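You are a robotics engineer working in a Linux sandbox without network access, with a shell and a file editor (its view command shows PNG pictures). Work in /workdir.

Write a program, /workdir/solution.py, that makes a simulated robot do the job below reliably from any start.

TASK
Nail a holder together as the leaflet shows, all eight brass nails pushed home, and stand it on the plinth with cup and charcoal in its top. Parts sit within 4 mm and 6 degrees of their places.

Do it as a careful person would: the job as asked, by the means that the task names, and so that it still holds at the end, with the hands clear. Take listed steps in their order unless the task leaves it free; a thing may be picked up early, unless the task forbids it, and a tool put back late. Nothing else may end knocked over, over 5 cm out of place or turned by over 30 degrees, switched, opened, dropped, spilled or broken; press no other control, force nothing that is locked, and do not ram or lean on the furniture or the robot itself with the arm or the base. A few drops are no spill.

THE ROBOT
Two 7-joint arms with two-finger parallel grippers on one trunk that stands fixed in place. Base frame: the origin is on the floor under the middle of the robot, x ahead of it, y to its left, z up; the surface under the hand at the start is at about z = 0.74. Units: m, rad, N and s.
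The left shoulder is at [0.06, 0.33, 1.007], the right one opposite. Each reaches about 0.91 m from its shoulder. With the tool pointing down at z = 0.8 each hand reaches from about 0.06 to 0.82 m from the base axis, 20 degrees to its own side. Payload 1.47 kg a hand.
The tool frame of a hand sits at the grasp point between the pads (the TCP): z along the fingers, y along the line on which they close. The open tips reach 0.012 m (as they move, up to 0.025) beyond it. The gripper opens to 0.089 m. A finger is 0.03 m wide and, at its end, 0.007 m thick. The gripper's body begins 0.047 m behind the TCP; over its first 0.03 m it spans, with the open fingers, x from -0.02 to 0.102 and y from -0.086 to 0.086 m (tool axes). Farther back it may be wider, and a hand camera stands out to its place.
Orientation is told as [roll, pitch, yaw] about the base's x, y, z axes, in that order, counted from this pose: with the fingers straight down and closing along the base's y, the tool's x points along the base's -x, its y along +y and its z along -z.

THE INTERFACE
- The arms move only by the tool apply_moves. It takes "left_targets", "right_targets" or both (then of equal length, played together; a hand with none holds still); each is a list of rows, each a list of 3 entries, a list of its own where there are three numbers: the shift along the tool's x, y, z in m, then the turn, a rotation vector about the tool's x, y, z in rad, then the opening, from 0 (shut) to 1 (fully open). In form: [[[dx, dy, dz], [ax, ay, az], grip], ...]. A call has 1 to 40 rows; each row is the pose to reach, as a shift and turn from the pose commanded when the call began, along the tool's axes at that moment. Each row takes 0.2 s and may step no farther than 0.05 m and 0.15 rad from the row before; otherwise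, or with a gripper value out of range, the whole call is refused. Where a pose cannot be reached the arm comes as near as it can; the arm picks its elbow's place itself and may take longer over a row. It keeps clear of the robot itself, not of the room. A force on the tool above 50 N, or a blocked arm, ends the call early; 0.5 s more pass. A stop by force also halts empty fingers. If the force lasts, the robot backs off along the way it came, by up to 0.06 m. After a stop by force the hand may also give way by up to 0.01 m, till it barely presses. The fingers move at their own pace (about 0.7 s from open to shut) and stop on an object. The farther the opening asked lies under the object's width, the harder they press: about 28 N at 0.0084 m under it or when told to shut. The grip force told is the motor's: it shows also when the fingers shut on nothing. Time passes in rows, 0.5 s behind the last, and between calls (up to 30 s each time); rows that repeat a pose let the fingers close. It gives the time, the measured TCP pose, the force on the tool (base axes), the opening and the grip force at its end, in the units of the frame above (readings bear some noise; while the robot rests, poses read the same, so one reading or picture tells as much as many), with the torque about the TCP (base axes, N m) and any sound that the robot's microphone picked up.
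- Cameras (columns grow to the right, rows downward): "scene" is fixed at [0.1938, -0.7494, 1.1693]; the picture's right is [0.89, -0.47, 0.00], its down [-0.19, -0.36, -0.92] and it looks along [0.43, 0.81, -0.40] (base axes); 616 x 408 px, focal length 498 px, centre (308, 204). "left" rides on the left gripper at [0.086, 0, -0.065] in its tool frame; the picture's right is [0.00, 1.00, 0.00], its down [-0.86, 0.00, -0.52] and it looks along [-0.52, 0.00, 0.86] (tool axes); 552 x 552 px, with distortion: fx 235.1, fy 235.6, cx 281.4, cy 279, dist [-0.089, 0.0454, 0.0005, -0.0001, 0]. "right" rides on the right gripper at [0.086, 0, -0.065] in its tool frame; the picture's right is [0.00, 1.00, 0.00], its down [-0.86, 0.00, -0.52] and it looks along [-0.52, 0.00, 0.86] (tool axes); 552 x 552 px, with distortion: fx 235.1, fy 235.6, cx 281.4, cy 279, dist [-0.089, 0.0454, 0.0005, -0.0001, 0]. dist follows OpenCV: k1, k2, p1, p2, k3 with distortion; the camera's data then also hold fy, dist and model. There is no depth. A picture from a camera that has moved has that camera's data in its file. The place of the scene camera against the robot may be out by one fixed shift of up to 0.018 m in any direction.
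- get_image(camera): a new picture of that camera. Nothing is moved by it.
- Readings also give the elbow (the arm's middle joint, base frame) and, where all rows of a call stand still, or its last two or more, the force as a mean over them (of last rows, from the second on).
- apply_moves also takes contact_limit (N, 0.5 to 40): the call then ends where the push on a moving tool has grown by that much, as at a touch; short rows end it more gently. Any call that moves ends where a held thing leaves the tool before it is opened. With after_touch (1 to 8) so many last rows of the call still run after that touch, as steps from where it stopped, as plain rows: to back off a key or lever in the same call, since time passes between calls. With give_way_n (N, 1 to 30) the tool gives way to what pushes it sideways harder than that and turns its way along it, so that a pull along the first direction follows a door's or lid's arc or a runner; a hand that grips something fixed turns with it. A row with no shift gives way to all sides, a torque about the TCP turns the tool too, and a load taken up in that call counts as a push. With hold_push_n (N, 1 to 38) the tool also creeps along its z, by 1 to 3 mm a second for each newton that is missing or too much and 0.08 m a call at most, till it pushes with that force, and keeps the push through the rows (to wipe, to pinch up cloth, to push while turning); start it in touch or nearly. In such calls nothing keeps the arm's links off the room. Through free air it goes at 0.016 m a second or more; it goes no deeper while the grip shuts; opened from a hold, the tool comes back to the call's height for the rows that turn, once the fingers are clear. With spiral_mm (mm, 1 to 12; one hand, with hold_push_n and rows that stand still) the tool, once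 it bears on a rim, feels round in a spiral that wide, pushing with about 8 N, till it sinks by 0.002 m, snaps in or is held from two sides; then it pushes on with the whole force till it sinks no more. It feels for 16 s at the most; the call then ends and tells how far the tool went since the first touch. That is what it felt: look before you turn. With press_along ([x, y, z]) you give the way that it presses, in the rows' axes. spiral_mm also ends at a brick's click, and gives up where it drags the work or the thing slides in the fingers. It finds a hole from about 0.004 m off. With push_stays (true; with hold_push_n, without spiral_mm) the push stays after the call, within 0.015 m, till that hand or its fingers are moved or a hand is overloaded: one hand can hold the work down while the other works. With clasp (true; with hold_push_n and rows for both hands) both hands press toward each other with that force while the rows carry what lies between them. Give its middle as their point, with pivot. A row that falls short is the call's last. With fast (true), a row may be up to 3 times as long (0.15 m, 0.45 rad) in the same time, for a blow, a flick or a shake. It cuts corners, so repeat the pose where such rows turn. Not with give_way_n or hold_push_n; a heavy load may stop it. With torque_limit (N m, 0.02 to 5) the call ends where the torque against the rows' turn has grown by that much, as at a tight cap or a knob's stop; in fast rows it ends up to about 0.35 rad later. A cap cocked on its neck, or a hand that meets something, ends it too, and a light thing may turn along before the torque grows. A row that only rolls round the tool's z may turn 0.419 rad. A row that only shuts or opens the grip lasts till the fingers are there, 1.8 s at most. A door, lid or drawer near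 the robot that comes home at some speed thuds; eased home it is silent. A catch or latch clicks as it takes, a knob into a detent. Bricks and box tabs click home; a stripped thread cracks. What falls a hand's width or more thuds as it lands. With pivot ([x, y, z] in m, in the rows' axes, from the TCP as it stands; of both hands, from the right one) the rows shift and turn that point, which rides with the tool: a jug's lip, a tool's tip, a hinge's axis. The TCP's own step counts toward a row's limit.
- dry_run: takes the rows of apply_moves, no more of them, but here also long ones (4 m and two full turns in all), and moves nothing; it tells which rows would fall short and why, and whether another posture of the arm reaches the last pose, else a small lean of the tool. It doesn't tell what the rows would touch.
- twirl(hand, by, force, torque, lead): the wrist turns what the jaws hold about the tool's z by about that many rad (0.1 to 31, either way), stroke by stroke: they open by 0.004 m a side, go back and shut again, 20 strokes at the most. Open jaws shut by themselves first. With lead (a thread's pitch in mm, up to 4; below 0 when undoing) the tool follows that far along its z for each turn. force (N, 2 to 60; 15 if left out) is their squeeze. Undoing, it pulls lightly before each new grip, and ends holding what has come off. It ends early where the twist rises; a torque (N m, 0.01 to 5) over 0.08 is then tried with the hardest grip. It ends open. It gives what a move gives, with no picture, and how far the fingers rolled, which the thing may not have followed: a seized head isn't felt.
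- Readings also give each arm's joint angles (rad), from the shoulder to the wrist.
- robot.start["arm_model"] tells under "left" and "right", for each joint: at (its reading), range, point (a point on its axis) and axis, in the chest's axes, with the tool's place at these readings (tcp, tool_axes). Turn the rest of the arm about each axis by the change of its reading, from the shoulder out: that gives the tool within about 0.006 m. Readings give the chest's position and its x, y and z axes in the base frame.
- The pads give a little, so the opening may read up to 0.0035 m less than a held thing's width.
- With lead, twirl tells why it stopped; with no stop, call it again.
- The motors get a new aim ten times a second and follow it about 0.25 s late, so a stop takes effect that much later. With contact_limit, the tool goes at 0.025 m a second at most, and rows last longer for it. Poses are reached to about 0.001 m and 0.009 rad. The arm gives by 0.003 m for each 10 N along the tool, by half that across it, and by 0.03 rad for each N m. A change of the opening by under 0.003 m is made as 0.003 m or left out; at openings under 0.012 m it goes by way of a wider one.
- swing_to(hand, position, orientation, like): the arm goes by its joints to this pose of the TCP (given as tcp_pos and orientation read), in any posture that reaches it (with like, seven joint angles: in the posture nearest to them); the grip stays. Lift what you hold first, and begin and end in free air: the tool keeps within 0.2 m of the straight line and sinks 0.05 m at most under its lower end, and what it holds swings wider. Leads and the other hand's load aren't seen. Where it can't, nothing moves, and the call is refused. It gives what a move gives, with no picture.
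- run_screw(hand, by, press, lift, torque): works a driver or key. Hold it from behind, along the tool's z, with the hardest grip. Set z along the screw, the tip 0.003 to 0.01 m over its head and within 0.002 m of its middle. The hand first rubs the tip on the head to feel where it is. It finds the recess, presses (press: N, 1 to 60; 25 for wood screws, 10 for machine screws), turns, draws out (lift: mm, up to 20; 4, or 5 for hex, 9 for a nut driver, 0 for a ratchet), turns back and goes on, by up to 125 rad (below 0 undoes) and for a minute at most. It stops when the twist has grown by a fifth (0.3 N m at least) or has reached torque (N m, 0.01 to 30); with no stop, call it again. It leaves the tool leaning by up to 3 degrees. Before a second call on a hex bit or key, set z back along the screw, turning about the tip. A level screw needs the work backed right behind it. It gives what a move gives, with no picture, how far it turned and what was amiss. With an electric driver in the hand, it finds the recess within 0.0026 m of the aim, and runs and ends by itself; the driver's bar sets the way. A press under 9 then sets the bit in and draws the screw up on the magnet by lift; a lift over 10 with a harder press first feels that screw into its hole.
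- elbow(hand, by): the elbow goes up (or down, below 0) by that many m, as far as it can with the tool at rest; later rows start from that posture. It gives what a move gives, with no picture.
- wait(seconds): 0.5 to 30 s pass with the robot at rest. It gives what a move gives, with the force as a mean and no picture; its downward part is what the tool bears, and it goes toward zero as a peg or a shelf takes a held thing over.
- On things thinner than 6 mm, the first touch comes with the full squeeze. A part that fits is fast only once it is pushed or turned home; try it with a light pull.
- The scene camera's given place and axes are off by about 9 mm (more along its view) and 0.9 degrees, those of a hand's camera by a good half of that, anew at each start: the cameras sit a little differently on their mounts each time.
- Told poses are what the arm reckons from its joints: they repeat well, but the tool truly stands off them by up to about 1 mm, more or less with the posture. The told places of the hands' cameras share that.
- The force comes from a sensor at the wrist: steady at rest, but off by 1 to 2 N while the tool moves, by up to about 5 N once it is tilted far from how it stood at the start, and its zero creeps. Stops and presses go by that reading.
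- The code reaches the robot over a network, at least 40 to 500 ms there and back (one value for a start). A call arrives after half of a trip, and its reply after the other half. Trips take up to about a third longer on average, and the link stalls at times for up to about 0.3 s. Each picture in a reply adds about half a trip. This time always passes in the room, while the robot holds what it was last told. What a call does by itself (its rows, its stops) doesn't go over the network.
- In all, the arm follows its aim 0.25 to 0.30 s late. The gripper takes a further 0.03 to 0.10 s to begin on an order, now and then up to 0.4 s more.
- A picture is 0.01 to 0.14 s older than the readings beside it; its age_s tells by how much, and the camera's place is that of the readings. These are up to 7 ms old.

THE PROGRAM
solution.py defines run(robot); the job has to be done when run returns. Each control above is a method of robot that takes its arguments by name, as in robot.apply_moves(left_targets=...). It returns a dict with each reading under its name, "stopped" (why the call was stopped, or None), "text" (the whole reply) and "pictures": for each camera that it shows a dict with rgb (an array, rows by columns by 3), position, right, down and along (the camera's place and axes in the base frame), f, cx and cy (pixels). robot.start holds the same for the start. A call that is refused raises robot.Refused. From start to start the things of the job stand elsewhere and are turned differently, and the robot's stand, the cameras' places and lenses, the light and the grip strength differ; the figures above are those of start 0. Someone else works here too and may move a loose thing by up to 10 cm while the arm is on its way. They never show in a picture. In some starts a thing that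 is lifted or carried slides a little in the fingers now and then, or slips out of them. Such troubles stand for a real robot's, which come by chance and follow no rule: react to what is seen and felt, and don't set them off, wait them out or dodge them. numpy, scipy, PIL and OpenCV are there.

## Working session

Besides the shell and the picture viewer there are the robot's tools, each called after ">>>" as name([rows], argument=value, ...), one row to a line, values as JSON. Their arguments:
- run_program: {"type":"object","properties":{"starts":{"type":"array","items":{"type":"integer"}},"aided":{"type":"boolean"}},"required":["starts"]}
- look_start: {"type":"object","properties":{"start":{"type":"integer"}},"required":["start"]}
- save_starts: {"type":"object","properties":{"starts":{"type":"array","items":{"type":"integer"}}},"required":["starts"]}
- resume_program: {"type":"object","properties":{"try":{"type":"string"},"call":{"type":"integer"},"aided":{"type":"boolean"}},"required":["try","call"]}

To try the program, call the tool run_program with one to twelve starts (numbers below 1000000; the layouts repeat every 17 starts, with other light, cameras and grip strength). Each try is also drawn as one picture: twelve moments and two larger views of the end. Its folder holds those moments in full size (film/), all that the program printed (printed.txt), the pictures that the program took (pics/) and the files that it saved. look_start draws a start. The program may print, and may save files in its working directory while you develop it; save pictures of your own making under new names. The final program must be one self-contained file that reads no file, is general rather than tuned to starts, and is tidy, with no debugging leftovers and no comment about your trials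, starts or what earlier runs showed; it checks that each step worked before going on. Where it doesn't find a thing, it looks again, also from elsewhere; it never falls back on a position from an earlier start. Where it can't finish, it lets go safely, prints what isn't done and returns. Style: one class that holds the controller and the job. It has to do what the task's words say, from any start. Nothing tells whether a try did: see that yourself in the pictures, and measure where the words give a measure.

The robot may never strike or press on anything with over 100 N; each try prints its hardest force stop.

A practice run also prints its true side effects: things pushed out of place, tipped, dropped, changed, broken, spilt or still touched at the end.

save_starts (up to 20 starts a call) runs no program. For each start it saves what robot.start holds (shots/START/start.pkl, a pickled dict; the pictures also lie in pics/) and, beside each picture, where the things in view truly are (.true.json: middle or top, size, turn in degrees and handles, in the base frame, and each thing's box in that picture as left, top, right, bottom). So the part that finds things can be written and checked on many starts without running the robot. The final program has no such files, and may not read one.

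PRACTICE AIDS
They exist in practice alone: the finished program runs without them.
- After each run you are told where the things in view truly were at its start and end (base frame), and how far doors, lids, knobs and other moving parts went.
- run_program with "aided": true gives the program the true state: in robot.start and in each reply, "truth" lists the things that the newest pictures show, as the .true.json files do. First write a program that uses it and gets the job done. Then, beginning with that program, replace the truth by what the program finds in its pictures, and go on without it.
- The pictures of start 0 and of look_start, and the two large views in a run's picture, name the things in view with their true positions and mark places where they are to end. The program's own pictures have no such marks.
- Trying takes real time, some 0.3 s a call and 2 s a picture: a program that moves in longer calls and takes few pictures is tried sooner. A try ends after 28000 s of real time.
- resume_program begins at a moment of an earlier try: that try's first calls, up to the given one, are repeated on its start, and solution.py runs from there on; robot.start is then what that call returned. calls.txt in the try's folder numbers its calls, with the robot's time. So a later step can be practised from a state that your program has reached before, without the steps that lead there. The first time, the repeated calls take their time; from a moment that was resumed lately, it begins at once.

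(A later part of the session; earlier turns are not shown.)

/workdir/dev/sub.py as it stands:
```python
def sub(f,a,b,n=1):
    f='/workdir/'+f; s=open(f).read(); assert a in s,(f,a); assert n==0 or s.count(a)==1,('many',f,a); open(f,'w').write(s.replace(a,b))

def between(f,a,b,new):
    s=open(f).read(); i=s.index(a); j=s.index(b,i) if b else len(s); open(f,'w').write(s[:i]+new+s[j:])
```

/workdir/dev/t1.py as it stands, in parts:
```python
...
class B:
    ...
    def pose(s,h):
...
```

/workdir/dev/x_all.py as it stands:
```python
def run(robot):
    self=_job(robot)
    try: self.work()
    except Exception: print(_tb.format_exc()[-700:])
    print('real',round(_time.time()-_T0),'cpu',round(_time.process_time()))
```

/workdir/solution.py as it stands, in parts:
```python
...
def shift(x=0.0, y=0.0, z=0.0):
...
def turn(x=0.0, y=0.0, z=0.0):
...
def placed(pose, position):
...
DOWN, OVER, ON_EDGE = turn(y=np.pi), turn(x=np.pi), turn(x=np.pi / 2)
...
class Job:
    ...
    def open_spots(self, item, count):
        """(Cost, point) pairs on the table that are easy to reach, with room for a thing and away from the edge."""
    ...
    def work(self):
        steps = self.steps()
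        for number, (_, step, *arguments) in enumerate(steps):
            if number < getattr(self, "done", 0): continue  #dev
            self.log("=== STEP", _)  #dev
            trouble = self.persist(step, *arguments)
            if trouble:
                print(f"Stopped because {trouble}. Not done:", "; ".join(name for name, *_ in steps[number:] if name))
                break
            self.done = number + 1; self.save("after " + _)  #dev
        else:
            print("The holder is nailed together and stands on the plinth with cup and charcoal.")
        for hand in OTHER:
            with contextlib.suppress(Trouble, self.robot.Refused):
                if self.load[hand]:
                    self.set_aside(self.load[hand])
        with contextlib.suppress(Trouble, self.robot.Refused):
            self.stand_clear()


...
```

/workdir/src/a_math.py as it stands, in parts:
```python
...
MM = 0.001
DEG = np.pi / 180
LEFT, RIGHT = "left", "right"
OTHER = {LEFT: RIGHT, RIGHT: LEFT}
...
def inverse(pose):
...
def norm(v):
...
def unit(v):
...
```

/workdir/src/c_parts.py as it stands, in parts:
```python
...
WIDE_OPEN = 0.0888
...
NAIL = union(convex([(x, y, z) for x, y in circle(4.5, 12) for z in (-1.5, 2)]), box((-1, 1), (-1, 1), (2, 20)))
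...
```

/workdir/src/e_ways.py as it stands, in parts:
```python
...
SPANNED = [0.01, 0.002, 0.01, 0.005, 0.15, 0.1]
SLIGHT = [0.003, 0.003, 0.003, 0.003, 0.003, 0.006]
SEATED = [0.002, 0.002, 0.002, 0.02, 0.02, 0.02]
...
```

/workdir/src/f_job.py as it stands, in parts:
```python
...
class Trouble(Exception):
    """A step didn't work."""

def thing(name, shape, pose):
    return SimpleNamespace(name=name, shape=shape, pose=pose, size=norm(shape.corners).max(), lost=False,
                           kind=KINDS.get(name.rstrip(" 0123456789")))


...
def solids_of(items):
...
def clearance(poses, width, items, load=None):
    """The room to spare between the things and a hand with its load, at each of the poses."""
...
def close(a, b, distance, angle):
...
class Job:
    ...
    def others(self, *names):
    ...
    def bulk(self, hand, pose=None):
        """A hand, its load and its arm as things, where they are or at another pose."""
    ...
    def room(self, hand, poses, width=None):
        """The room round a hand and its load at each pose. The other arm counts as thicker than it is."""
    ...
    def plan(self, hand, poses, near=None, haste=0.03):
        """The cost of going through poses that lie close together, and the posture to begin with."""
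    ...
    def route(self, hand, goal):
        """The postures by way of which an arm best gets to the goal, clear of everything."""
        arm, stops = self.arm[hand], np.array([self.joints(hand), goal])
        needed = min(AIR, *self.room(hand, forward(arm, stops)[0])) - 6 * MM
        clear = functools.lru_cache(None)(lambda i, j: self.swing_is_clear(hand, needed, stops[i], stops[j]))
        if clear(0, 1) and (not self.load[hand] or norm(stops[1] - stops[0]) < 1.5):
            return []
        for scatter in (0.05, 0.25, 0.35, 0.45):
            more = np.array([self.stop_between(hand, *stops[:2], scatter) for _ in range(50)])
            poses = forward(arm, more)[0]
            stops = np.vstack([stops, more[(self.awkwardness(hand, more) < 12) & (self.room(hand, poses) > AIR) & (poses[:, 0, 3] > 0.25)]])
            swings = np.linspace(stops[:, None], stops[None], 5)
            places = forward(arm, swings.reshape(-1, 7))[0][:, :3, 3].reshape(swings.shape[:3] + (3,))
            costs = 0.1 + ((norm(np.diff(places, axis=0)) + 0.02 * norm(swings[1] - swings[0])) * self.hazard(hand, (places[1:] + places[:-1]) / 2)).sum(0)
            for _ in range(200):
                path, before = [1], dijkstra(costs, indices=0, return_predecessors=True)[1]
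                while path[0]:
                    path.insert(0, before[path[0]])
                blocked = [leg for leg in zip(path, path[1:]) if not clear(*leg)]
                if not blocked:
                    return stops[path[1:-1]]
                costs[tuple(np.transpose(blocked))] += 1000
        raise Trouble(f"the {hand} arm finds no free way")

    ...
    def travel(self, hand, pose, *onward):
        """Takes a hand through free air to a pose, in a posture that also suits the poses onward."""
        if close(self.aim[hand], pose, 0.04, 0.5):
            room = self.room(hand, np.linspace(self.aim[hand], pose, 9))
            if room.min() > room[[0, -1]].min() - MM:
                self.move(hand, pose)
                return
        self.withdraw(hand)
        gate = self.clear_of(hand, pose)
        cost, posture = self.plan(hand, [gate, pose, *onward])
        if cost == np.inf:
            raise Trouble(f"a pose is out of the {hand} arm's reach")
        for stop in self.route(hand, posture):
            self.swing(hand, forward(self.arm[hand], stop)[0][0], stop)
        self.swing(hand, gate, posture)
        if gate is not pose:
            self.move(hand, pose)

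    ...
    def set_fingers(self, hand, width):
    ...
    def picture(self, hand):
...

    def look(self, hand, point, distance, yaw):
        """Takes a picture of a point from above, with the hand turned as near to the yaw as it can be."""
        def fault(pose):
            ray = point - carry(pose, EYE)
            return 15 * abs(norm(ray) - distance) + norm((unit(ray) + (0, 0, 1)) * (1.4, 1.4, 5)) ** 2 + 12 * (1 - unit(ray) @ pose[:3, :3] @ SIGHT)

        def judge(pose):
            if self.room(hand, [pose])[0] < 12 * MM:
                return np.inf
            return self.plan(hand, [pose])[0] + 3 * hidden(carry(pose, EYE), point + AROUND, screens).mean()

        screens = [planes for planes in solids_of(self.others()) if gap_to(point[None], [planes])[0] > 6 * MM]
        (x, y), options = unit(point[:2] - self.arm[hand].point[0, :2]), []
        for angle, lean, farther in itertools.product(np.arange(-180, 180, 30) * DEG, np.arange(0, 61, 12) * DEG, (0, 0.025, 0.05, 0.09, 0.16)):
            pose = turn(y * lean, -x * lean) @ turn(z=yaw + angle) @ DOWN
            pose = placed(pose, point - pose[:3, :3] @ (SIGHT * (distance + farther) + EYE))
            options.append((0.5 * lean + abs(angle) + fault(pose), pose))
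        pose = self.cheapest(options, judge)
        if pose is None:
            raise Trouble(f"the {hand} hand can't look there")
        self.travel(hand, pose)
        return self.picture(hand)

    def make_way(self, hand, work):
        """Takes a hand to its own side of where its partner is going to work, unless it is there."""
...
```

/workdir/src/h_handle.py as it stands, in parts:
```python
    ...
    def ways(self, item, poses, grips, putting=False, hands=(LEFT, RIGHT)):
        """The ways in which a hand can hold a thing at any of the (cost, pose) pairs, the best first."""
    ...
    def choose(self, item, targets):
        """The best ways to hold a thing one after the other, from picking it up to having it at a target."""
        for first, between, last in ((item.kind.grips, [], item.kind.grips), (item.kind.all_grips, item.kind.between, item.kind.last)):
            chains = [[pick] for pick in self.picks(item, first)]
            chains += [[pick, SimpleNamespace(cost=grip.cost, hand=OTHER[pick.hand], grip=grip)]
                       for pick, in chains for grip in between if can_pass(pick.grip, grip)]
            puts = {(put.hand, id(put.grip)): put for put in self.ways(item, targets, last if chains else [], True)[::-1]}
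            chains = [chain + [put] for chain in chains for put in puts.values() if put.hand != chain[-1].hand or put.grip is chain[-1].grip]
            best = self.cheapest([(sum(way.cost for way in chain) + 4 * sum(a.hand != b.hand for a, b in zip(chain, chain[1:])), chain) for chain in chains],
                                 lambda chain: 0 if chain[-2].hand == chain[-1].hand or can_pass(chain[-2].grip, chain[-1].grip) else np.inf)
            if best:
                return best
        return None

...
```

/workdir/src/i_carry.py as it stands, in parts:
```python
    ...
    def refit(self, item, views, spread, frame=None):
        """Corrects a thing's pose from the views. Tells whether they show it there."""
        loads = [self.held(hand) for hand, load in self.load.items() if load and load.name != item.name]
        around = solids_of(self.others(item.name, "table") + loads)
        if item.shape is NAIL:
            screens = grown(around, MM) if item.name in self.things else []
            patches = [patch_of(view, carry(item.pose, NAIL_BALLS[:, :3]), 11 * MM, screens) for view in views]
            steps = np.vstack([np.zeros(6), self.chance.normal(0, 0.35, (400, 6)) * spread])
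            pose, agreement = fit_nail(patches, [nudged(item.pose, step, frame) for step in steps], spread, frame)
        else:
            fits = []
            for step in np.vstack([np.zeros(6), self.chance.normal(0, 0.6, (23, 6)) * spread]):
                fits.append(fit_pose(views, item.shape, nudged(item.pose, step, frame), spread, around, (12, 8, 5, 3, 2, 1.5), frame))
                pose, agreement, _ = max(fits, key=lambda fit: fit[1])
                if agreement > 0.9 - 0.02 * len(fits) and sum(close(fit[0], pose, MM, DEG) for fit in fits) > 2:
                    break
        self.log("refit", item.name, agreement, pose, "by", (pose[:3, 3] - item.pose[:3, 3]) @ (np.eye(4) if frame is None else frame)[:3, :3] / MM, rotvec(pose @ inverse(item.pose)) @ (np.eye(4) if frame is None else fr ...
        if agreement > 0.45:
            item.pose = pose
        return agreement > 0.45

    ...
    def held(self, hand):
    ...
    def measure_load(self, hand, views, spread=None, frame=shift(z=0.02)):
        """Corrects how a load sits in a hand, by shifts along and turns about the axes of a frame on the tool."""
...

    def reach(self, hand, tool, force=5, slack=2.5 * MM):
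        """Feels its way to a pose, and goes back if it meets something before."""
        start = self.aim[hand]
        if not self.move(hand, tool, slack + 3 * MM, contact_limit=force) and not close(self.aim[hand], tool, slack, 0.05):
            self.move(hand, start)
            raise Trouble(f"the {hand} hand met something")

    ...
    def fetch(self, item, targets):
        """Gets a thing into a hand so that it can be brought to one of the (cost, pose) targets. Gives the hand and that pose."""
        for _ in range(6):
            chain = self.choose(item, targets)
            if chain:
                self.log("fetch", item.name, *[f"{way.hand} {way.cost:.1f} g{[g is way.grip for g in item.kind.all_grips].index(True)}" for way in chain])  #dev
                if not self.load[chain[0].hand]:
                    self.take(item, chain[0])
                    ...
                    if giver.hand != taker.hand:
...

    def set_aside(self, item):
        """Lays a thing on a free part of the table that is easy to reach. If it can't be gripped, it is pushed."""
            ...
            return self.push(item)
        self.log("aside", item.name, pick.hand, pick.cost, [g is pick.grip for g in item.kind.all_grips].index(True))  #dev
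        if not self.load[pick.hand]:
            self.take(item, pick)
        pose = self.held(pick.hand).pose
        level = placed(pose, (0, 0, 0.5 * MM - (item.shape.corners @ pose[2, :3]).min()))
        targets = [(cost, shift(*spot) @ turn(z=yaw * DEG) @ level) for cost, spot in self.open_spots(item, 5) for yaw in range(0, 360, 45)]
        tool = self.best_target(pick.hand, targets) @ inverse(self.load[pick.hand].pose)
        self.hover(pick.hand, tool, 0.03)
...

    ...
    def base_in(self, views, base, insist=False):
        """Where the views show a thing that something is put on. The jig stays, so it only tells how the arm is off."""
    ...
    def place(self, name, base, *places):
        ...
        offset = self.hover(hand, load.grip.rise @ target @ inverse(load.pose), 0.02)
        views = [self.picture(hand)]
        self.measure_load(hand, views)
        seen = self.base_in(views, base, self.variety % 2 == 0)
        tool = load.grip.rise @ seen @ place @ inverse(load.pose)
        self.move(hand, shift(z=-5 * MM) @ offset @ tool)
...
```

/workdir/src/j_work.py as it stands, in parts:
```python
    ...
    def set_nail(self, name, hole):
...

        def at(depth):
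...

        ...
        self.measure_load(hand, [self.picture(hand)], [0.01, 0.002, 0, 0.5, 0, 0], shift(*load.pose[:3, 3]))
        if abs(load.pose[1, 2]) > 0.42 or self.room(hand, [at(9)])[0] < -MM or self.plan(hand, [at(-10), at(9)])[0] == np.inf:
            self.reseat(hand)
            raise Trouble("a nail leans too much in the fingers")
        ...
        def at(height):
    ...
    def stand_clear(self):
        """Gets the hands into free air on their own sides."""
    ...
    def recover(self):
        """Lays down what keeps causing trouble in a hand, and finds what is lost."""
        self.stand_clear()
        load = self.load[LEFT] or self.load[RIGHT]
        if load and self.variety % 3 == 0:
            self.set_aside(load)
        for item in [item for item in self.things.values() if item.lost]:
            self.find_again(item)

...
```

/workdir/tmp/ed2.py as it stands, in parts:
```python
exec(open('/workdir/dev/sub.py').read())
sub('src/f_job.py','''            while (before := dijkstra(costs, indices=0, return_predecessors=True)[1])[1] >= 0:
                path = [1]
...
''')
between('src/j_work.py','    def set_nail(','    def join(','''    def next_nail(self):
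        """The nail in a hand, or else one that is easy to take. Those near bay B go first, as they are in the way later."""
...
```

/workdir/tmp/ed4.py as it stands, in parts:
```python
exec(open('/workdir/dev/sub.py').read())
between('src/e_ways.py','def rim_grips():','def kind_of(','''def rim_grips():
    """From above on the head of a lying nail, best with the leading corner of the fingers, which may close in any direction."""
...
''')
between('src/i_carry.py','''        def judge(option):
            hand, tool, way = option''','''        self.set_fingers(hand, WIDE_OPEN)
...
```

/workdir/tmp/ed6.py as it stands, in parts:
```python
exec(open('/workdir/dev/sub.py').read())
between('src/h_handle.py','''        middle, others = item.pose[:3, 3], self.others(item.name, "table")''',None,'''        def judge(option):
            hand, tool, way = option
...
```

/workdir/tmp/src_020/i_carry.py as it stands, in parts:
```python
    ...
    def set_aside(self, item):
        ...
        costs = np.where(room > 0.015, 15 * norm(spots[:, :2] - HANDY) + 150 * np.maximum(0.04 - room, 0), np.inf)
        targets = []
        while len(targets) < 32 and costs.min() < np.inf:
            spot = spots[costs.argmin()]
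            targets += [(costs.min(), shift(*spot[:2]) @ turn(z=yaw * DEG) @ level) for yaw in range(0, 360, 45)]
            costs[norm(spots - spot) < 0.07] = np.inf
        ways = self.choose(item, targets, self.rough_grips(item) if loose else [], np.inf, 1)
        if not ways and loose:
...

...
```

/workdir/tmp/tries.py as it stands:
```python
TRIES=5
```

View /workdir/tmp/m.png

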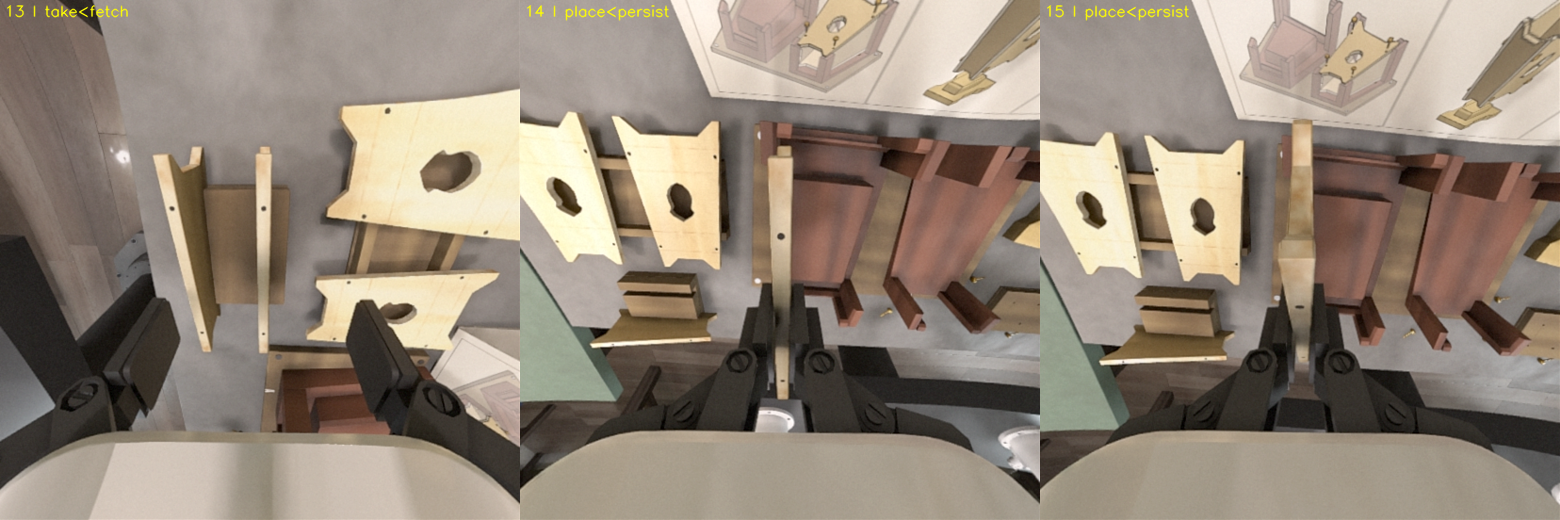

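```bash
cd /workdir && cat > tmp/e.py <<'EOF'
exec(open('/workdir/dev/sub.py').read())
sub('src/j_work.py','''        if abs(load.pose[1, 2]) > 0.42 or self.room(hand, [at(9)])[0] < -MM or self.plan(hand, [at(-10), at(9)])[0] == np.inf:
''','''        room = clearance([at(9)], load.width, self.others())[0]
        if abs(load.pose[1, 2]) > 0.42 or room < -MM or self.plan(hand, [at(-10), at(9)])[0] == np.inf:
''')
sub('src/f_job.py','''size=norm(shape.corners).max(), lost=False,
''','''size=norm(shape.corners).max(), lost=False, grip=None,
''')
sub('src/f_job.py','''    def look(self, hand, point, distance, yaw):
        """Takes a picture of a point from above, with the hand turned as near to the yaw as it can be."""
''','''    def look(self, hand, point, distance, yaw, along=(0, 0, -1)):
        """Takes a picture of a point, looking about along a direction, with the hand turned as near to the yaw as it can be."""
''')
sub('src/f_job.py','norm((unit(ray) + (0, 0, 1)) * (1.4, 1.4, 5))','norm((unit(ray) - along) * (1.4, 1.4, 5))')
sub('src/f_job.py','screens = [planes for planes in solids_of(self.others()) if','screens = [planes for planes in solids_of(self.others() + self.bulk(OTHER[hand])[:1]) if')
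sub('src/i_carry.py','''    def reach(self, hand''','''    def inspect(self, hand):
        """Has the other hand look at a load from the side, which shows how it sits even if it has turned far in the fingers."""
        partner, load, middle, across = OTHER[hand], self.load[hand], self.held(hand).pose[:3, 3], self.aim[hand][:3, 1]
        along = unit(across * np.sign(across @ (middle - self.arm[partner].point[0])) - (0, 0, 0.7))
        views = [self.picture(hand)]
        self.set_fingers(partner, WIDE_OPEN)
        with contextlib.suppress(NoWay):
            views.append(self.look(partner, middle, 0.22, np.arctan2(along[1], along[0]), along))
        self.measure_load(hand, views, TURNED)
        load.grip = SimpleNamespace(**{**vars(load.grip), "tool": inverse(load.pose)})

    def reach(self, hand''')
sub('src/f_job.py','''def thing(name''','''class NoWay(Trouble):
    """A move wasn't begun, as no way was found for it."""


def thing(name''')
sub('src/f_job.py','raise Trouble(f"the {hand} arm finds no free way")','raise NoWay(f"the {hand} arm finds no free way")')
sub('src/f_job.py','raise Trouble(f"a pose is out','raise NoWay(f"a pose is out')
sub('src/f_job.py','''raise Trouble(f"the {hand} hand can't look there")''','''raise NoWay(f"the {hand} hand can't look there")''')
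sub('src/e_ways.py','''SLIGHT =''','''TURNED = [0.01, 0.003, 0.01, 0.02, 0.8, 0.05]
SLIGHT =''')
sub('src/i_carry.py','self.chance.normal(0, 0.6, (23, 6))','self.chance.normal(0, 0.6, (int(20 + 40 * max(spread)), 6))')
sub('src/i_carry.py','''        views = [self.picture(hand)]
        self.measure_load(hand, views)
        seen = self.base_in(views, base, self.variety % 2 == 0)
''','''        views, before = [self.picture(hand)], load.pose
        self.measure_load(hand, views)
        if load.width < 0.02 and not close(load.pose, before, 2 * MM, 2 * DEG):
            self.inspect(hand)
            self.make_way(OTHER[hand], target @ inverse(load.pose))
        seen = self.base_in(views, base, self.variety % 2 == 0)
''')
sub('src/j_work.py','''        """Lays down what keeps causing trouble in a hand, and finds what is lost."""
        self.stand_clear()
        load = self.load[LEFT] or self.load[RIGHT]
        if load and self.variety % 3 == 0:
            self.set_aside(load)
''','''        """Looks at what a hand holds, lays it down if it keeps causing trouble, and finds what is lost."""
        self.stand_clear()
        for hand, load in self.load.items():
            if load and load.shape is not NAIL:
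                self.inspect(hand)
            if load and self.variety % 3 == 0:
                self.set_aside(load)
''')
sub('src/h_handle.py','''            puts = {(put.hand, id(put.grip)): put for put in self.ways(item, targets, last if chains else [], True)[::-1]}
''','''            last = [*last, item.grip] if item.grip and item.shape is not NAIL else last
            puts = {(put.hand, id(put.grip)): put for put in self.ways(item, targets, last if chains else [], True)[::-1]}
''')
sub('src/i_carry.py','g{[g is way.grip for g in item.kind.all_grips].index(True)}','g{([g is way.grip for g in item.kind.all_grips] + [True]).index(True)}')
sub('src/i_carry.py','[g is pick.grip for g in item.kind.all_grips].index(True)','([g is pick.grip for g in item.kind.all_grips] + [True]).index(True)')
EOF
python3 tmp/e.py; dev/G 023_start18 118 280 170 | head -70
```

```text
#118 234s fetch nail 7 right 0.0 g20 left 0.0 g1
#126 251s refit nail 7 0.92 <[413.2 99.4 950.8] [-89.8 -60 179.7]> by[0.54 0.12 -0.89] [-0 0 0] True
#135 264s refit nail 7 0.65 <[532.9 219.2 864.3] [177 1 120.1]> by[-0.60 1.53 0.03] [-0.80 -0 -0] True
#137 270s refused 3 <[695.5 -163.5 905.1] [69.6 30 -180]> [-0.00 1.17 0.94 1.23 0.76 0.39 -0.84]
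#143 278s refit nail 7 0.93 <[698.9 -183.9 898] [-115.1 -56.6 -151.1]> by[-1.40 -0.10 1.41] [-0.28 4.51 -0.07] True
#148 286s TROUBLE a nail leans too much in the fingers 
#149 288s fetch nail 7 right 0.0 g28 left 0.0 g0
#154 298s refit nail 7 0.91 <[703 -199.3 890.7] [-106 -37.2 -154.5]> by[-0.02 -0.45 -2.13] [0 0 0] True
#163 312s refit nail 7 0.79 <[532.9 217.9 864.7] [176.6 2 90.1]> by[0.34 -0.06 -0.01] [-2.28 -0 0] True
#171 326s refit nail 7 0.91 <[413.3 113.9 899.9] [-177.5 84.6 90.5]> by[0.39 -0.06 1.21] [1.85 -3.59 -0] True
#176 334s TROUBLE a nail leans too much in the fingers 
#178 340s aside nail 7 right 0 22
#205 386s fallen nail 0.18 [414.54 102.26 744.5] 0.96 <[413.9 102.3 742] [-0 0 2.6]>
#205 386s fetch nail 5 right 1.7 g17 left 0.0 g1
#208 397s refit nail 5 0.95 <[660.9 -242.6 744] [82.5 89.9 -50.2]> by[1.04 1.67 -0.52] [-0.05 -0.04 0.96] True
#219 421s refit nail 5 0.96 <[695 -202 889.8] [155.1 41.2 94.4]> by[-1.48 0.30 0.89] [-0 -0 0] True
#228 434s refit nail 5 0.86 <[532.6 217.9 863.8] [176.5 0.6 90.1]> by[-0.12 -0.06 0] [0.56 -0 0] True
#238 454s refit nail 5 0.90 <[688.6 -184.5 959] [-108.3 -58.2 -159.1]> by[-0.31 -0.04 1.51] [-0.07 9.42 0] True
#243 462s TROUBLE a nail leans too much in the fingers 
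#245 467s fetch nail 5 right 0.0 g29 left 0.0 g0
#250 480s refit nail 5 0.91 <[693.7 -199.1 890.9] [-112 -46.3 -150.5]> by[0.35 -1.08 -1.74] [0 -0 0] True
#259 494s refit nail 5 0.68 <[532.5 217.9 865.2] [176.6 5.9 104.6]> by[-0.10 0.07 -0.01] [-5.21 -0 0] True
#266 507s refit nail 5 0.93 <[413.4 180.1 948.9] [-80.7 59.5 -169.5]> by[0.18 0.50 3.15] [0.15 -3.00 0.17] True
#271 516s TROUBLE a nail leans too much in the fingers 
#271 516s aside nail 5 right 0 20
```

```bash
cd /workdir && cat > tmp/e.py <<'EOF'
exec(open('/workdir/dev/sub.py').read())
sub('src/i_carry.py','''        pose = self.held(pick.hand).pose
        level = placed(pose, (0, 0, 0.5 * MM - (item.shape.corners @ pose[2, :3]).min()))
        targets = [(cost, shift(*spot) @ turn(z=yaw * DEG) @ level) for cost, spot in self.open_spots(item, 5) for yaw in range(0, 360, 45)]
''','''        targets = []
        for extra, pose in ((0, self.held(pick.hand).pose), (3, DOWN @ self.load[pick.hand].pose)):
            level = placed(pose, (0, 0, 0.5 * MM - (item.shape.corners @ pose[2, :3]).min()))
            targets += [(cost + extra, shift(*spot) @ turn(z=yaw * DEG) @ level)
                        for cost, spot in self.open_spots(item, 5) for yaw in range(0, 360, 45)]
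''')
EOF
python3 tmp/e.py; python3 dev/build.py dev/x_all.py tmp/tries.py; sed -i 's/Not done:", "; ".join(name for name, \*_ in steps\[number:\] if name))/Not done:", steps[number][0])/' solution.py; cat dev/build.py
```

```text
built 2122
import glob,sys,base64
src=''.join(open(f).read() for f in sorted(glob.glob('/workdir/src/[a-z]_*.py')))
if len(sys.argv)>1 and sys.argv[1]=='final':
    src=''.join(l for l in src.splitlines(True) if not l.rstrip().endswith('#dev'))
else:
    src+=open('/workdir/dev/hooks.py').read()
    for f in sys.argv[1:]:
        if f.endswith('.pkl'): src+='_STATE = (%r, %d)\n'%(base64.b64encode(open(f,'rb').read()).decode(),int(f[-8:-4]))
        else: src+=open(f).read()
open('/workdir/solution.py','w').write(src); compile(src,'solution.py','exec'); print('built',len(src.splitlines()))
```

>>> run_program(starts=[18,24,27,30], aided=true)

```text
start 18: the program ran to its end; ended at 2322 s after 1164 calls; force stops 0; side effects: none; picture: runs/024_start18/film.png
truly, at the start (base frame, m): small plinth middle [0.607, -0.075, 0.76], turned -90.0 degrees; drilled side panel middle [0.441, 0.482, 0.78], turned -88.0 degrees; drilled side panel middle [0.393, 0.481, 0.78], turned -88.0 degrees; drilled keyhole panel middle [0.702, 0.436, 0.764], turned -152.0 degrees; drilled keyhole panel middle [0.642, 0.546, 0.764], turned -152.0 degrees; tin cup middle [0.574, -0.222, 0.76], turned 88.0 degrees; charcoal tablet middle [0.461, -0.274, 0.748], turned -50.0 degrees; brass dome nail middle [0.4, 0.079, 0.744], turned -108.0 degrees; brass dome nail middle [0.522, -0.311, 0.744], turned 138.0 degrees; brass dome nail middle [0.524, -0.069, 0.744], turned -119.0 degrees; brass dome nail middle [0.389, -0.226, 0.744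], turned -62.0 degrees; brass dome nail middle [0.393, 0.031, 0.744], turned -4.0 degrees; brass dome nail middle [0.468, 0.051, 0.744], turned -33.0 degrees; nail block middle [0.462, -0.12, 0.746], turned -90.0 degrees; leaflet middle [0.798, 0.123, 0.873], turned -91.0 degrees; slotted block middle [0.417, 0.481, 0.754], turned -88.0 degrees
truly, at the end (base frame, m): small plinth middle [0.607, -0.075, 0.76], turned -90.0 degrees; drilled side panel middle [0.583, 0.057, 0.801], turned 175.0 degrees; drilled side panel middle [0.583, 0.132, 0.801], turned -176.0 degrees; drilled keyhole panel middle [0.583, 0.095, 0.833], turned 180.0 degrees; drilled keyhole panel middle [0.583, 0.095, 0.769], turned 180.0 degrees; tin cup middle [0.574, -0.222, 0.76], turned 88.0 degrees; charcoal tablet middle [0.461, -0.274, 0.748], turned -50.0 degrees; brass dome nail middle [0.533, 0.062, 0.828], turned -71.0 degrees; brass dome nail middle [0.633, 0.053, 0.834], turned 13.0 degrees; brass dome nail middle [0.497, 0.018, 0.749], turned 59.0 degrees; brass dome nail middle [0.533, 0.128, 0.828], turned -30.0 degrees; slotted block middle [0.416, 0.481, 0.754], turned -88.0 degrees; nail block middle [0.462, -0.12, 0.746], turned -90.0 degrees; panel rest middle [0.673, 0.489, 0.75], turned -62.0 degrees; leaflet middle [0.798, 0.123, 0.873], turned -91.0 degrees
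T#203 the right hand missed the nail 3
T#245 the nail 6 isn't to be seen in the left hand
T#262 the nail 6 slipped out of the right hand
T#386 the left hand met something
T#474 the right hand missed the fallen nail 11
T#488 the right hand missed the fallen nail 11
T#494 the fallen nail 11 slipped out of the left hand
T#578 the left hand missed the fallen nail 12
T#796 the fallen nail 14 isn't where it was
T#860 the fallen nail 15 lies otherwise than it seemed
T#1034 the fallen nail 16 isn't where it was
T#1072 the right hand met something
T#1100 the fallen nail 18 isn't where it was
T#1126 the fallen nail 19 isn't where it was
T#1159 the right hand missed the fallen nail 20
Stopped because the right hand missed the fallen nail 20. Not done: push nail 4 home in keyhole panel 2
real 2435 cpu 591

start 24: the program ran to its end; ended at 1104 s after 480 calls; force stops 0; side effects: hj nail5 is still touched; picture: runs/024_start24/film.png
truly, at the start (base frame, m): small plinth middle [0.554, -0.366, 0.76], turned 125.0 degrees; drilled side panel middle [0.335, 0.212, 0.78], turned -90.0 degrees; drilled side panel middle [0.287, 0.211, 0.78], turned -90.0 degrees; drilled keyhole panel middle [0.531, 0.297, 0.764], turned -179.0 degrees; drilled keyhole panel middle [0.529, 0.422, 0.764], turned -179.0 degrees; tin cup middle [0.31, -0.447, 0.76], turned -51.0 degrees; charcoal tablet middle [0.305, -0.149, 0.748], turned -34.0 degrees; brass dome nail middle [0.333, -0.028, 0.744], turned 120.0 degrees; brass dome nail middle [0.444, -0.348, 0.744], turned -159.0 degrees; brass dome nail middle [0.434, -0.407, 0.744], turned 148.0 degrees; brass dome nail middle [0.282, -0.205, 0.744], turned 149.0 degrees; brass dome nail middle [0.459, -0.247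, 0.744], turned 76.0 degrees; brass dome nail middle [0.346, 0.036, 0.744], turned -70.0 degrees; brass dome nail middle [0.504, -0.27, 0.744], turned 52.0 degrees; leaflet middle [0.697, -0.001, 0.873], turned -90.0 degrees; nail block middle [0.362, -0.27, 0.746], turned -90.0 degrees
truly, at the end (base frame, m): small plinth middle [0.554, -0.366, 0.76], turned 125.0 degrees; drilled side panel middle [0.483, -0.093, 0.803], turned 175.0 degrees; drilled side panel middle [0.484, -0.021, 0.802], turned -176.0 degrees; drilled keyhole panel middle [0.486, -0.06, 0.837], turned 176.0 degrees; drilled keyhole panel middle [0.484, -0.056, 0.77], turned -180.0 degrees; tin cup middle [0.31, -0.447, 0.76], turned -51.0 degrees; charcoal tablet middle [0.305, -0.149, 0.748], turned -34.0 degrees; brass dome nail middle [0.432, -0.089, 0.838], turned -73.0 degrees; brass dome nail middle [0.439, -0.022, 0.829], turned -117.0 degrees; brass dome nail middle [0.409, -0.285, 0.94], turned -150.0 degrees; nail block middle [0.362, -0.27, 0.746], turned -90.0 degrees; panel rest middle [0.53, 0.357, 0.75], turned -89.0 degrees; slotted block middle [0.31, 0.212, 0.754], turned -90.0 degrees; brass thumb nut middle [0.48, 0.65, 0.747], turned -90.0 degrees; short slat middle [0.352, 0.66, 0.753], turned 0.0 degrees; leaflet middle [0.697, -0.001, 0.873], turned -90.0 degrees
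T#379 a nail has left its hole
T#435 a nail has left its hole
T#458 the left hand met something
T#461 there is no room to put the nail 6
T#471 the left hand missed the nail 6
Stopped because the left hand missed the nail 6. Not done: push nail 2 home in keyhole panel 2
real 1318 cpu 202

start 27: the program ran to its end; ended at 1416 s after 622 calls; force stops 0; side effects: none; picture: runs/024_start27/film.png
truly, at the start (base frame, m): small plinth middle [0.576, -0.227, 0.76], turned -96.0 degrees; drilled side panel middle [0.47, 0.322, 0.78], turned -98.0 degrees; drilled side panel middle [0.423, 0.328, 0.78], turned -98.0 degrees; drilled keyhole panel middle [0.628, 0.295, 0.764], turned -169.0 degrees; drilled keyhole panel middle [0.603, 0.417, 0.764], turned -169.0 degrees; tin cup middle [0.566, -0.368, 0.76], turned -112.0 degrees; charcoal tablet middle [0.413, -0.065, 0.748], turned 28.0 degrees; brass dome nail middle [0.555, -0.468, 0.744], turned -173.0 degrees; brass dome nail middle [0.641, -0.38, 0.744], turned -63.0 degrees; brass dome nail middle [0.683, -0.445, 0.744], turned 176.0 degrees; brass dome nail middle [0.673, -0.289, 0.744], turned -168.0 degrees; brass dome nail middle [0.42, -0.01, 0.744], turned 172.0 degrees; slotted block middle [0.447, 0.325, 0.754], turned -98.0 degrees; nail block middle [0.462, -0.27, 0.746], turned -90.0 degrees; panel rest middle [0.616, 0.353, 0.75], turned -79.0 degrees; leaflet middle [0.796, -0.01, 0.873], turned -90.0 degrees
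truly, at the end (base frame, m): small plinth middle [0.576, -0.227, 0.76], turned -96.0 degrees; drilled side panel middle [0.584, -0.093, 0.803], turned 175.0 degrees; drilled side panel middle [0.583, -0.017, 0.801], turned -175.0 degrees; drilled keyhole panel middle [0.583, -0.034, 0.811], turned -177.0 degrees; drilled keyhole panel middle [0.584, -0.055, 0.769], turned -180.0 degrees; tin cup middle [0.566, -0.368, 0.76], turned -112.0 degrees; charcoal tablet middle [0.413, -0.065, 0.748], turned 28.0 degrees; brass dome nail middle [0.555, -0.468, 0.744], turned -173.0 degrees; brass dome nail middle [0.535, -0.058, 0.783], turned -29.0 degrees; brass dome nail middle [0.531, -0.064, 0.784], turned 166.0 degrees; slotted block middle [0.446, 0.325, 0.754], turned -98.0 degrees; nail block middle [0.462, -0.27, 0.746], turned -90.0 degrees; panel rest middle [0.616, 0.353, 0.75], turned -79.0 degrees; short slat middle [0.452, 0.66, 0.753], turned 0.0 degrees; brass thumb nut middle [0.58, 0.65, 0.747], turned -90.0 degrees
T#215 the left hand missed the nail 8
T#349 a nail has left its hole
T#380 the keyhole panel 2 isn't where it was
T#437 the nail 7 isn't to be seen in the left hand
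T#579 a nail missed its hole
T#620 a nail has left its hole
Stopped because a nail has left its hole. Not done: push nail 1 home in keyhole panel 2
real 1794 cpu 255

start 30: the program ran to its end; ended at 1644 s after 790 calls; force stops 0; side effects: none; picture: runs/024_start30/film.png
truly, at the start (base frame, m): small plinth middle [0.615, -0.002, 0.76], turned -100.0 degrees; drilled side panel middle [0.464, 0.499, 0.78], turned -87.0 degrees; drilled side panel middle [0.416, 0.496, 0.78], turned -87.0 degrees; drilled keyhole panel middle [0.59, 0.445, 0.764], turned -178.0 degrees; drilled keyhole panel middle [0.586, 0.57, 0.764], turned -178.0 degrees; tin cup middle [0.614, -0.116, 0.76], turned -180.0 degrees; charcoal tablet middle [0.764, -0.184, 0.748], turned 31.0 degrees; brass dome nail middle [0.436, 0.034, 0.744], turned -126.0 degrees; brass dome nail middle [0.41, -0.071, 0.744], turned -61.0 degrees; brass dome nail middle [0.374, -0.158, 0.744], turned 139.0 degrees; nail block middle [0.462, -0.07, 0.746], turned -90.0 degrees; slotted block middle [0.44, 0.498, 0.754], turned -87.0 degrees; leaflet middle [0.79, 0.203, 0.873], turned -89.0 degrees
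truly, at the end (base frame, m): small plinth middle [0.615, -0.002, 0.76], turned -100.0 degrees; drilled side panel middle [0.652, -0.008, 0.835], turned 170.0 degrees; drilled side panel middle [0.577, 0.005, 0.835], turned -10.0 degrees; drilled keyhole panel middle [0.61, -0.034, 0.836], turned 80.0 degrees; drilled keyhole panel middle [0.621, 0.03, 0.836], turned -100.0 degrees; tin cup middle [0.703, 0.057, 0.784], turned -99.0 degrees; charcoal tablet middle [0.563, -0.168, 0.748], turned -179.0 degrees; brass dome nail middle [0.568, -0.027, 0.885], turned -4.0 degrees; brass dome nail middle [0.643, -0.034, 0.785], turned 160.0 degrees; brass dome nail middle [0.577, -0.022, 0.785], turned 0.0 degrees; slotted block middle [0.44, 0.498, 0.754], turned -87.0 degrees; nail block middle [0.462, -0.07, 0.746], turned -90.0 degrees; panel rest middle [0.588, 0.505, 0.75], turned -88.0 degrees; leaflet middle [0.796, 0.204, 0.873], turned -88.0 degrees
truly, parts that move: light switch turns from -8 (shut) to 8 (open) degrees: 8 at the start, 8 to 8 on the way, 8 at the end
T#343 a nail doesn't go home
T#350 a nail doesn't go home
T#357 a nail doesn't go home
T#364 a nail doesn't go home
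T#600 the cup slipped out of the right hand
T#655 the charcoal doesn't sit in its place
T#659 the charcoal isn't where it was
T#683 the left hand missed the charcoal
T#737 the charcoal doesn't come to rest where it should
T#778 the charcoal doesn't come to rest where it should
Stopped because the charcoal doesn't come to rest where it should. Not done: lay the charcoal in the cup
real 2074 cpu 382
```

```bash
cd /workdir && dev/G 024_start24 290 360 170; dev/L 024_start24 360 380 190; echo; dev/G 024_start27 260 335 170;  dev/L 024_start27 335 350 190
```

```text
#291 676s refit nail 3 0.94 <[463.2 -259.9 801] [159 43.1 100.2]> by[-0.66 -0.01 -0.83] [0 0 0] True
#300 692s refit nail 3 0.49 <[438.4 -81.5 864.4] [176.4 2.3 89.8]> by[6.74 -0.28 -0.00] [-2.38 0 -0] True
#304 701s refit keyhole panel 2 0.87 <[483.9 -55.6 833.8] [0.1 -3.5 -0.1]> by[-0.05 -0.31 0.01] [0.07 -0.00 0.12] 3
#304 701s hole [-0.49 0.30 -0.03] 0.33
#304 701s refit nail 3 0.48 <[432.7 -88.4 862.5] [176.4 0.9 89.7]> by[0.67 -0.65 0.01] [-0.84 0 -0] True
#304 701s in hand <[7.2 -1 20.2] [-0 -3.2 -90]> nominal <[0 0 20.6] [0 0 -90]>
#328 749s pushed to [-2.96 2.30 8.54] [-0.1 0.3 14.6] lean -16
#333 763s pressed to 1.46 [-8.4 3.6 34] True
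#334 765s === STEP push nail 2 home in keyhole panel 2
#334 765s fetch nail 1 right 3.1 g18 left 0.0 g0
#337 777s refused 3 <[271.5 -196 806.4] [5 -0 149.4]> [-0.62 -1.30 1.35 2.82 1.19 1.40 0.24]
#338 780s refused 2 <[271.5 -196 806.4] [5 -0 149.4]> [-0.62 -1.30 1.35 2.82 1.19 1.40 0.24]
#339 783s refused 1 <[271.5 -196 806.4] [5 -0 149.4]> [-0.62 -1.30 1.35 2.82 1.19 1.40 0.24]
#340 784s refused 0 <[271.5 -196 806.4] [5 -0 149.4]> [-0.62 -1.30 1.35 2.82 1.19 1.40 0.24]
#342 787s refit nail 1 0.92 <[289.4 -209.4 744.2] [51.1 89.9 -159.4]> by[-0.50 -0.30 -0.33] [-0.03 0.08 0.11] True
#355 818s refit nail 1 0.93 <[463.3 -260.3 801.7] [163.8 44.6 107.1]> by[-1.34 0.17 -1.17] [0 0 -0] True
#360 828s move r <[485.7 -338.9 846.9] [20.8 43 -50.5]> e [-0.5 -0.1 0] F [1 -2.5 -1.4] w 8 0.1
#361 832s swing l <[429.7 -120.6 925.2] [13.1 11.4 -177]> e [-0.2 -0.2 0.4] F [-0.1 -0.9 0.1] w 8.8 27.3 q [0.9 0.2 -0 2 -0 0.6 0.9]
#362 834s swing l <[430.8 -29 905.1] [-0.1 3.4 -179.8]> e [0.1 -0 0.3] F [0.5 -0.2 -0.4] w 8.8 28 q [0.8 0.2 -0.1 2 -0 0.9 0.8]
#363 835s move l <[430.7 -28.6 884.1] [0 3.4 -179.9]> e [0 0.4 -0.7] F [0.3 -0.2 -0.1] w 8.8 28
#364 835s pic 59 l set_nail<nail
#364 835s refit nail 1 0.7388 <[431.2 -28.5 863.7] [176.6 -0.4 90.1]> by [-0.6451 -0.098 -0.0158] [0.3671 -0 0] True
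#365 837s move l <[431.3 -29.2 884.6] [0 3.5 -179.9]> e [-0 -0.3 -0.2] F [0.4 0 -0.2] w 8.8 27.6
#366 840s move l <[431.2 -29.3 881.1] [0 3.5 -179.9]> e [-1.2 -0.4 14.2] F [0.4 0.3 0.2] w 8.8 27.9 stopped in row 10 (left hand): CONTACT
#367 841s move l <[431.2 -21.9 888.8] [0 3.4 -179.8]> e [-0.3 0 -0.3] F [0.3 0 -0.5] w 8.8 28
#368 841s pic 60 l set_nail<nail
#368 841s refit keyhole panel 2 0.5651 <[486.6 -48.7 836] [-0.6 -2.9 -3.6]> by [2.6883 6.8896 2.1704] [-0.7433 0.675 -3.5651] 21
#368 841s hole [-3.8921 0.5039 -0.2395] 0.2441
#368 841s refit nail 1 0.7214 <[429.3 -22.4 863.9] [176.6 -1.8 90.3]> by [-2.7348 0.6374 0.0129] [1.4632 -0 0] True
#368 841s in hand <[-3.4 0.5 24.7] [0 1.8 -90]> nominal <[0 0 20.6] [0 0 -90]>
#369 844s move l <[434.9 -9.8 884.6] [1.5 3.6 -179.9]> e [-0.3 0.4 0.2] F [0.4 -0.2 -0.6] w 8.8 27.5
#370 848s move l <[435.5 -10.5 876.5] [1.5 3.6 -179.9]> e [-0.2 -0.3 0.1] F [0.4 0 -0.4] w 8.8 27.5
#371 852s move l <[437 -10.9 866.8] [1.7 3.7 -179.9]> e [0.4 -0.7 4.4] F [-1.3 1.2 6.3] w 8.8 28.1
#371 852s pushed to [-0.724 0.7529 14.6674] [-1.3 1.2 6.3] lean 0
#372 854s move l <[436.8 -10.8 866.8] [1.7 3.7 -179.9]> e [0.2 -0.6 4.4] F [0.3 -0.1 -0.3] w 15.5 0.2
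#373 855s move l <[434.8 -10.8 889.3] [1.7 3.7 -179.9]> e [-0.1 -0.6 -0.1] F [0.4 -0.3 -0.6] w 15.5 0.1
#374 856s move l <[432 -11.6 884.5] [0.1 3.6 180]> e [0.2 -0.1 0.5] F [0 -0.1 -0.2] w 15.5 0
#375 858s move l <[432.4 -11.6 884] [-0.3 3.8 180]> e [0.6 -0.1 -0] F [0.5 0.2 -0.3] w 0 22.8
#376 864s move l <[436 -14.3 870.7] [0.2 4.6 -179.9]> e [1.4 -2.9 31.6] F [-0.5 0.1 2.9] w 0 22.8 stopped in row 27 (left hand): CONTACT
#376 864s pressed to 9.4432 [-0.5 0.1 2.9] False
#377 866s move l <[430.7 -11.3 890.1] [-0.3 3.7 180]> e [-0.7 0.2 -0.9] F [0.5 -0.4 -0.3] w 0 22.6
#378 867s move l <[430.8 -11.5 890.2] [-0.1 3.1 -179.9]> e [-0.6 0 -0.8] F [0.5 -0.1 -0.3] w 88.7 0
#379 867s pic 61 l nail<persist
#379 867s TROUBLE a nail has left its hole 
#379 867s === STATE 379 trouble
#380 871s swing l <[420.3 299 960.3] [-0.1 0.1 -135.1]> e [0.3 -1 0.3] F [0.2 -0.1 -0.3] w 88.7 0 q [0.2 -0.4 -0.1 2.4 -0 1.1 0.9]
#380 871s fetch nail 2 right 0.4 g14 left 0.0 g1

#263 628s refused 3 <[397.9 -401.9 931] [-90 -60 -25]> [0.67 1.15 0.46 1.01 1.45 0.98 1.47]
#269 640s refit trough 0.55 <[379.4 -413.3 908.8] [90.3 59.4 153.1]> by[-0.27 0.62 -4.62] [1.95 0.81 -0.44] 20
#280 666s refit trough 0.66 <[583.3 -54.8 897.1] [-180 0.2 0.7]> by[0.33 -0.11 0.55] [0.15 -0.16 -0.90] 12
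#280 666s base 0.70 <[0.4 0.6 0.4] [0 0.1 0.2]>
#287 682s base 0.63 <[0.3 0.7 -0] [0.1 0.1 0.1]>
#287 682s sits trough 0.71 <[0.9 0.4 1.2] [0.1 -0.8 0.8]>
#287 682s === STEP lay keyhole panel 2 on
#287 682s fetch keyhole panel 2 left 0.0 g1 left 0.1 g1
#289 687s refit keyhole panel 2 0.89 <[626.7 293.8 763.7] [-0 0.1 11.2]> by[-0.14 -0.18 -0.56] [-0.05 0.05 -0.02] 3
#298 706s refit keyhole panel 2 0.89 <[582.2 -54.5 859.1] [0.2 -3.2 -0]> by[-0.10 -0.11 0.65] [0.05 -0.39 -0.05] 3
#298 706s base 0.75 <[-0.4 -0.3 0.4] [0.1 0.1 -0.2]>
#304 717s base 0.78 <[-0 -0.4 0.2] [0.1 0.1 -0.2]>
#304 717s sits keyhole panel 2 0.89 <[-0 -0.2 -0.3] [-0 0.1 0]>
#304 717s === STEP push nail 1 home in keyhole panel 2
#304 717s fetch nail 1 right 0.0 g14 left 0.3 g0
#307 729s refit nail 1 0.93 <[637 -372.4 745.5] [153.9 89.9 90.4]> by[-0.44 -0.11 0.98] [0.05 0.00 0.27] True
#322 761s refit nail 1 0.96 <[421.5 -139.9 839.9] [165.6 18.5 78.8]> by[-0.08 -0.95 -0.12] [0 -0 -0] True
#334 784s refit nail 1 0.76 <[530.3 -81.5 865.5] [176.6 -1 89.7]> by[-0.18 -0.39 -0.00] [0.87 -0 -0] True
#335 786s move l <[529.1 -82 885.1] [0.6 3.4 179.6]> e [-0 0 0.1] F [-0.4 0.1 0.2] w 8.8 27.8
#336 792s move l <[530 -82.6 874.1] [0.6 3.4 179.6]> e [-0.2 -0.6 7] F [-0.6 0 1.1] w 8.8 27.7 stopped in row 24 (left hand): CONTACT
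#337 793s move l <[529.6 -89 882] [0.6 3.4 179.6]> e [-0.1 0 -0.1] F [-0.1 0 0.5] w 8.8 27.9
#338 793s pic 57 l set_nail<nail
#338 793s refit keyhole panel 2 0.8776 <[582.1 -55.7 834] [0.1 -3.4 -0.2]> by [-0.2089 -0.298 0.1294] [0.0002 -0.0714 0.0425] 3
#338 793s hole [-0.4985 0.2017 -0.0291] 0.2756
#338 793s refit nail 1 0.7659 <[532.1 -89.3 862.6] [176.6 -0.9 89.7]> by [1.3323 0.4343 0.0042] [0.5891 -0 -0] True
#338 793s in hand <[1.3 0.1 19.5] [0 1.5 -90]> nominal <[0 0 20.6] [0 0 -90]>
#339 795s move l <[526.9 -88.4 877.1] [1.3 3.5 179.7]> e [-0.7 0.1 0.1] F [-0.3 -0.1 0.3] w 8.8 27.4
#340 798s move l <[527.7 -88.2 868.9] [1.3 3.5 179.7]> e [-0.3 0.3 -0.1] F [-0.1 -0.1 0.1] w 8.8 28
#341 803s move l <[531.4 -89.8 865.3] [1.7 4.1 179.7]> e [2.6 -1.3 10.3] F [-1.4 1.8 13.2] w 8.8 27.8
#341 803s pushed to [-1.4125 3.394 8.8327] [-1.4 1.8 13.2] lean 0
#342 805s move l <[531.5 -89.7 865.1] [1.7 4.1 179.8]> e [2.7 -1.2 10.1] F [-0.4 -0.2 0.1] w 15.5 0
#343 806s move l <[527.1 -88.3 881.5] [1.4 3.7 179.7]> e [-0.2 0.2 -0.4] F [-0.5 -0.1 0.3] w 15.5 0.1
#344 807s move l <[528 -88.7 882.1] [0.1 3.3 179.7]> e [-0.6 0.4 0] F [-0.4 -0.2 0.9] w 15.5 0
#345 808s move l <[528.4 -88.5 882.3] [0.1 3.3 179.7]> e [-0.2 0.6 0.2] F [-0.2 -0.1 0.6] w 0 22.7
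#346 816s move l <[531.8 -94.1 859.5] [0.4 4.2 179.6]> e [0.6 -5.1 22.3] F [-8.5 2 28.5] w 0 22.9
#346 816s pressed to 0.2615 [-8.5 2 28.5] False
#347 818s move l <[528.1 -83.8 867.2] [-0.5 2.6 180]> e [-0.1 5.3 -21.9] F [-0.4 -0.1 0.7] w 0 22.8
#348 819s move l <[527.9 -84.1 867.1] [-0.5 2.6 180]> e [-0.2 -0.3 -0.1] F [-0.6 0 0.3] w 88.8 0.1
#349 819s pic 58 l nail<persist
#349 819s TROUBLE a nail has left its hole 
#349 819s === STATE 349 trouble
#350 822s move l <[527.9 -83.8 876] [-0.5 2.6 180]> e [-0.2 0 -1.2] F [-0.4 -0.3 0.1] w 88.8 0.1
```

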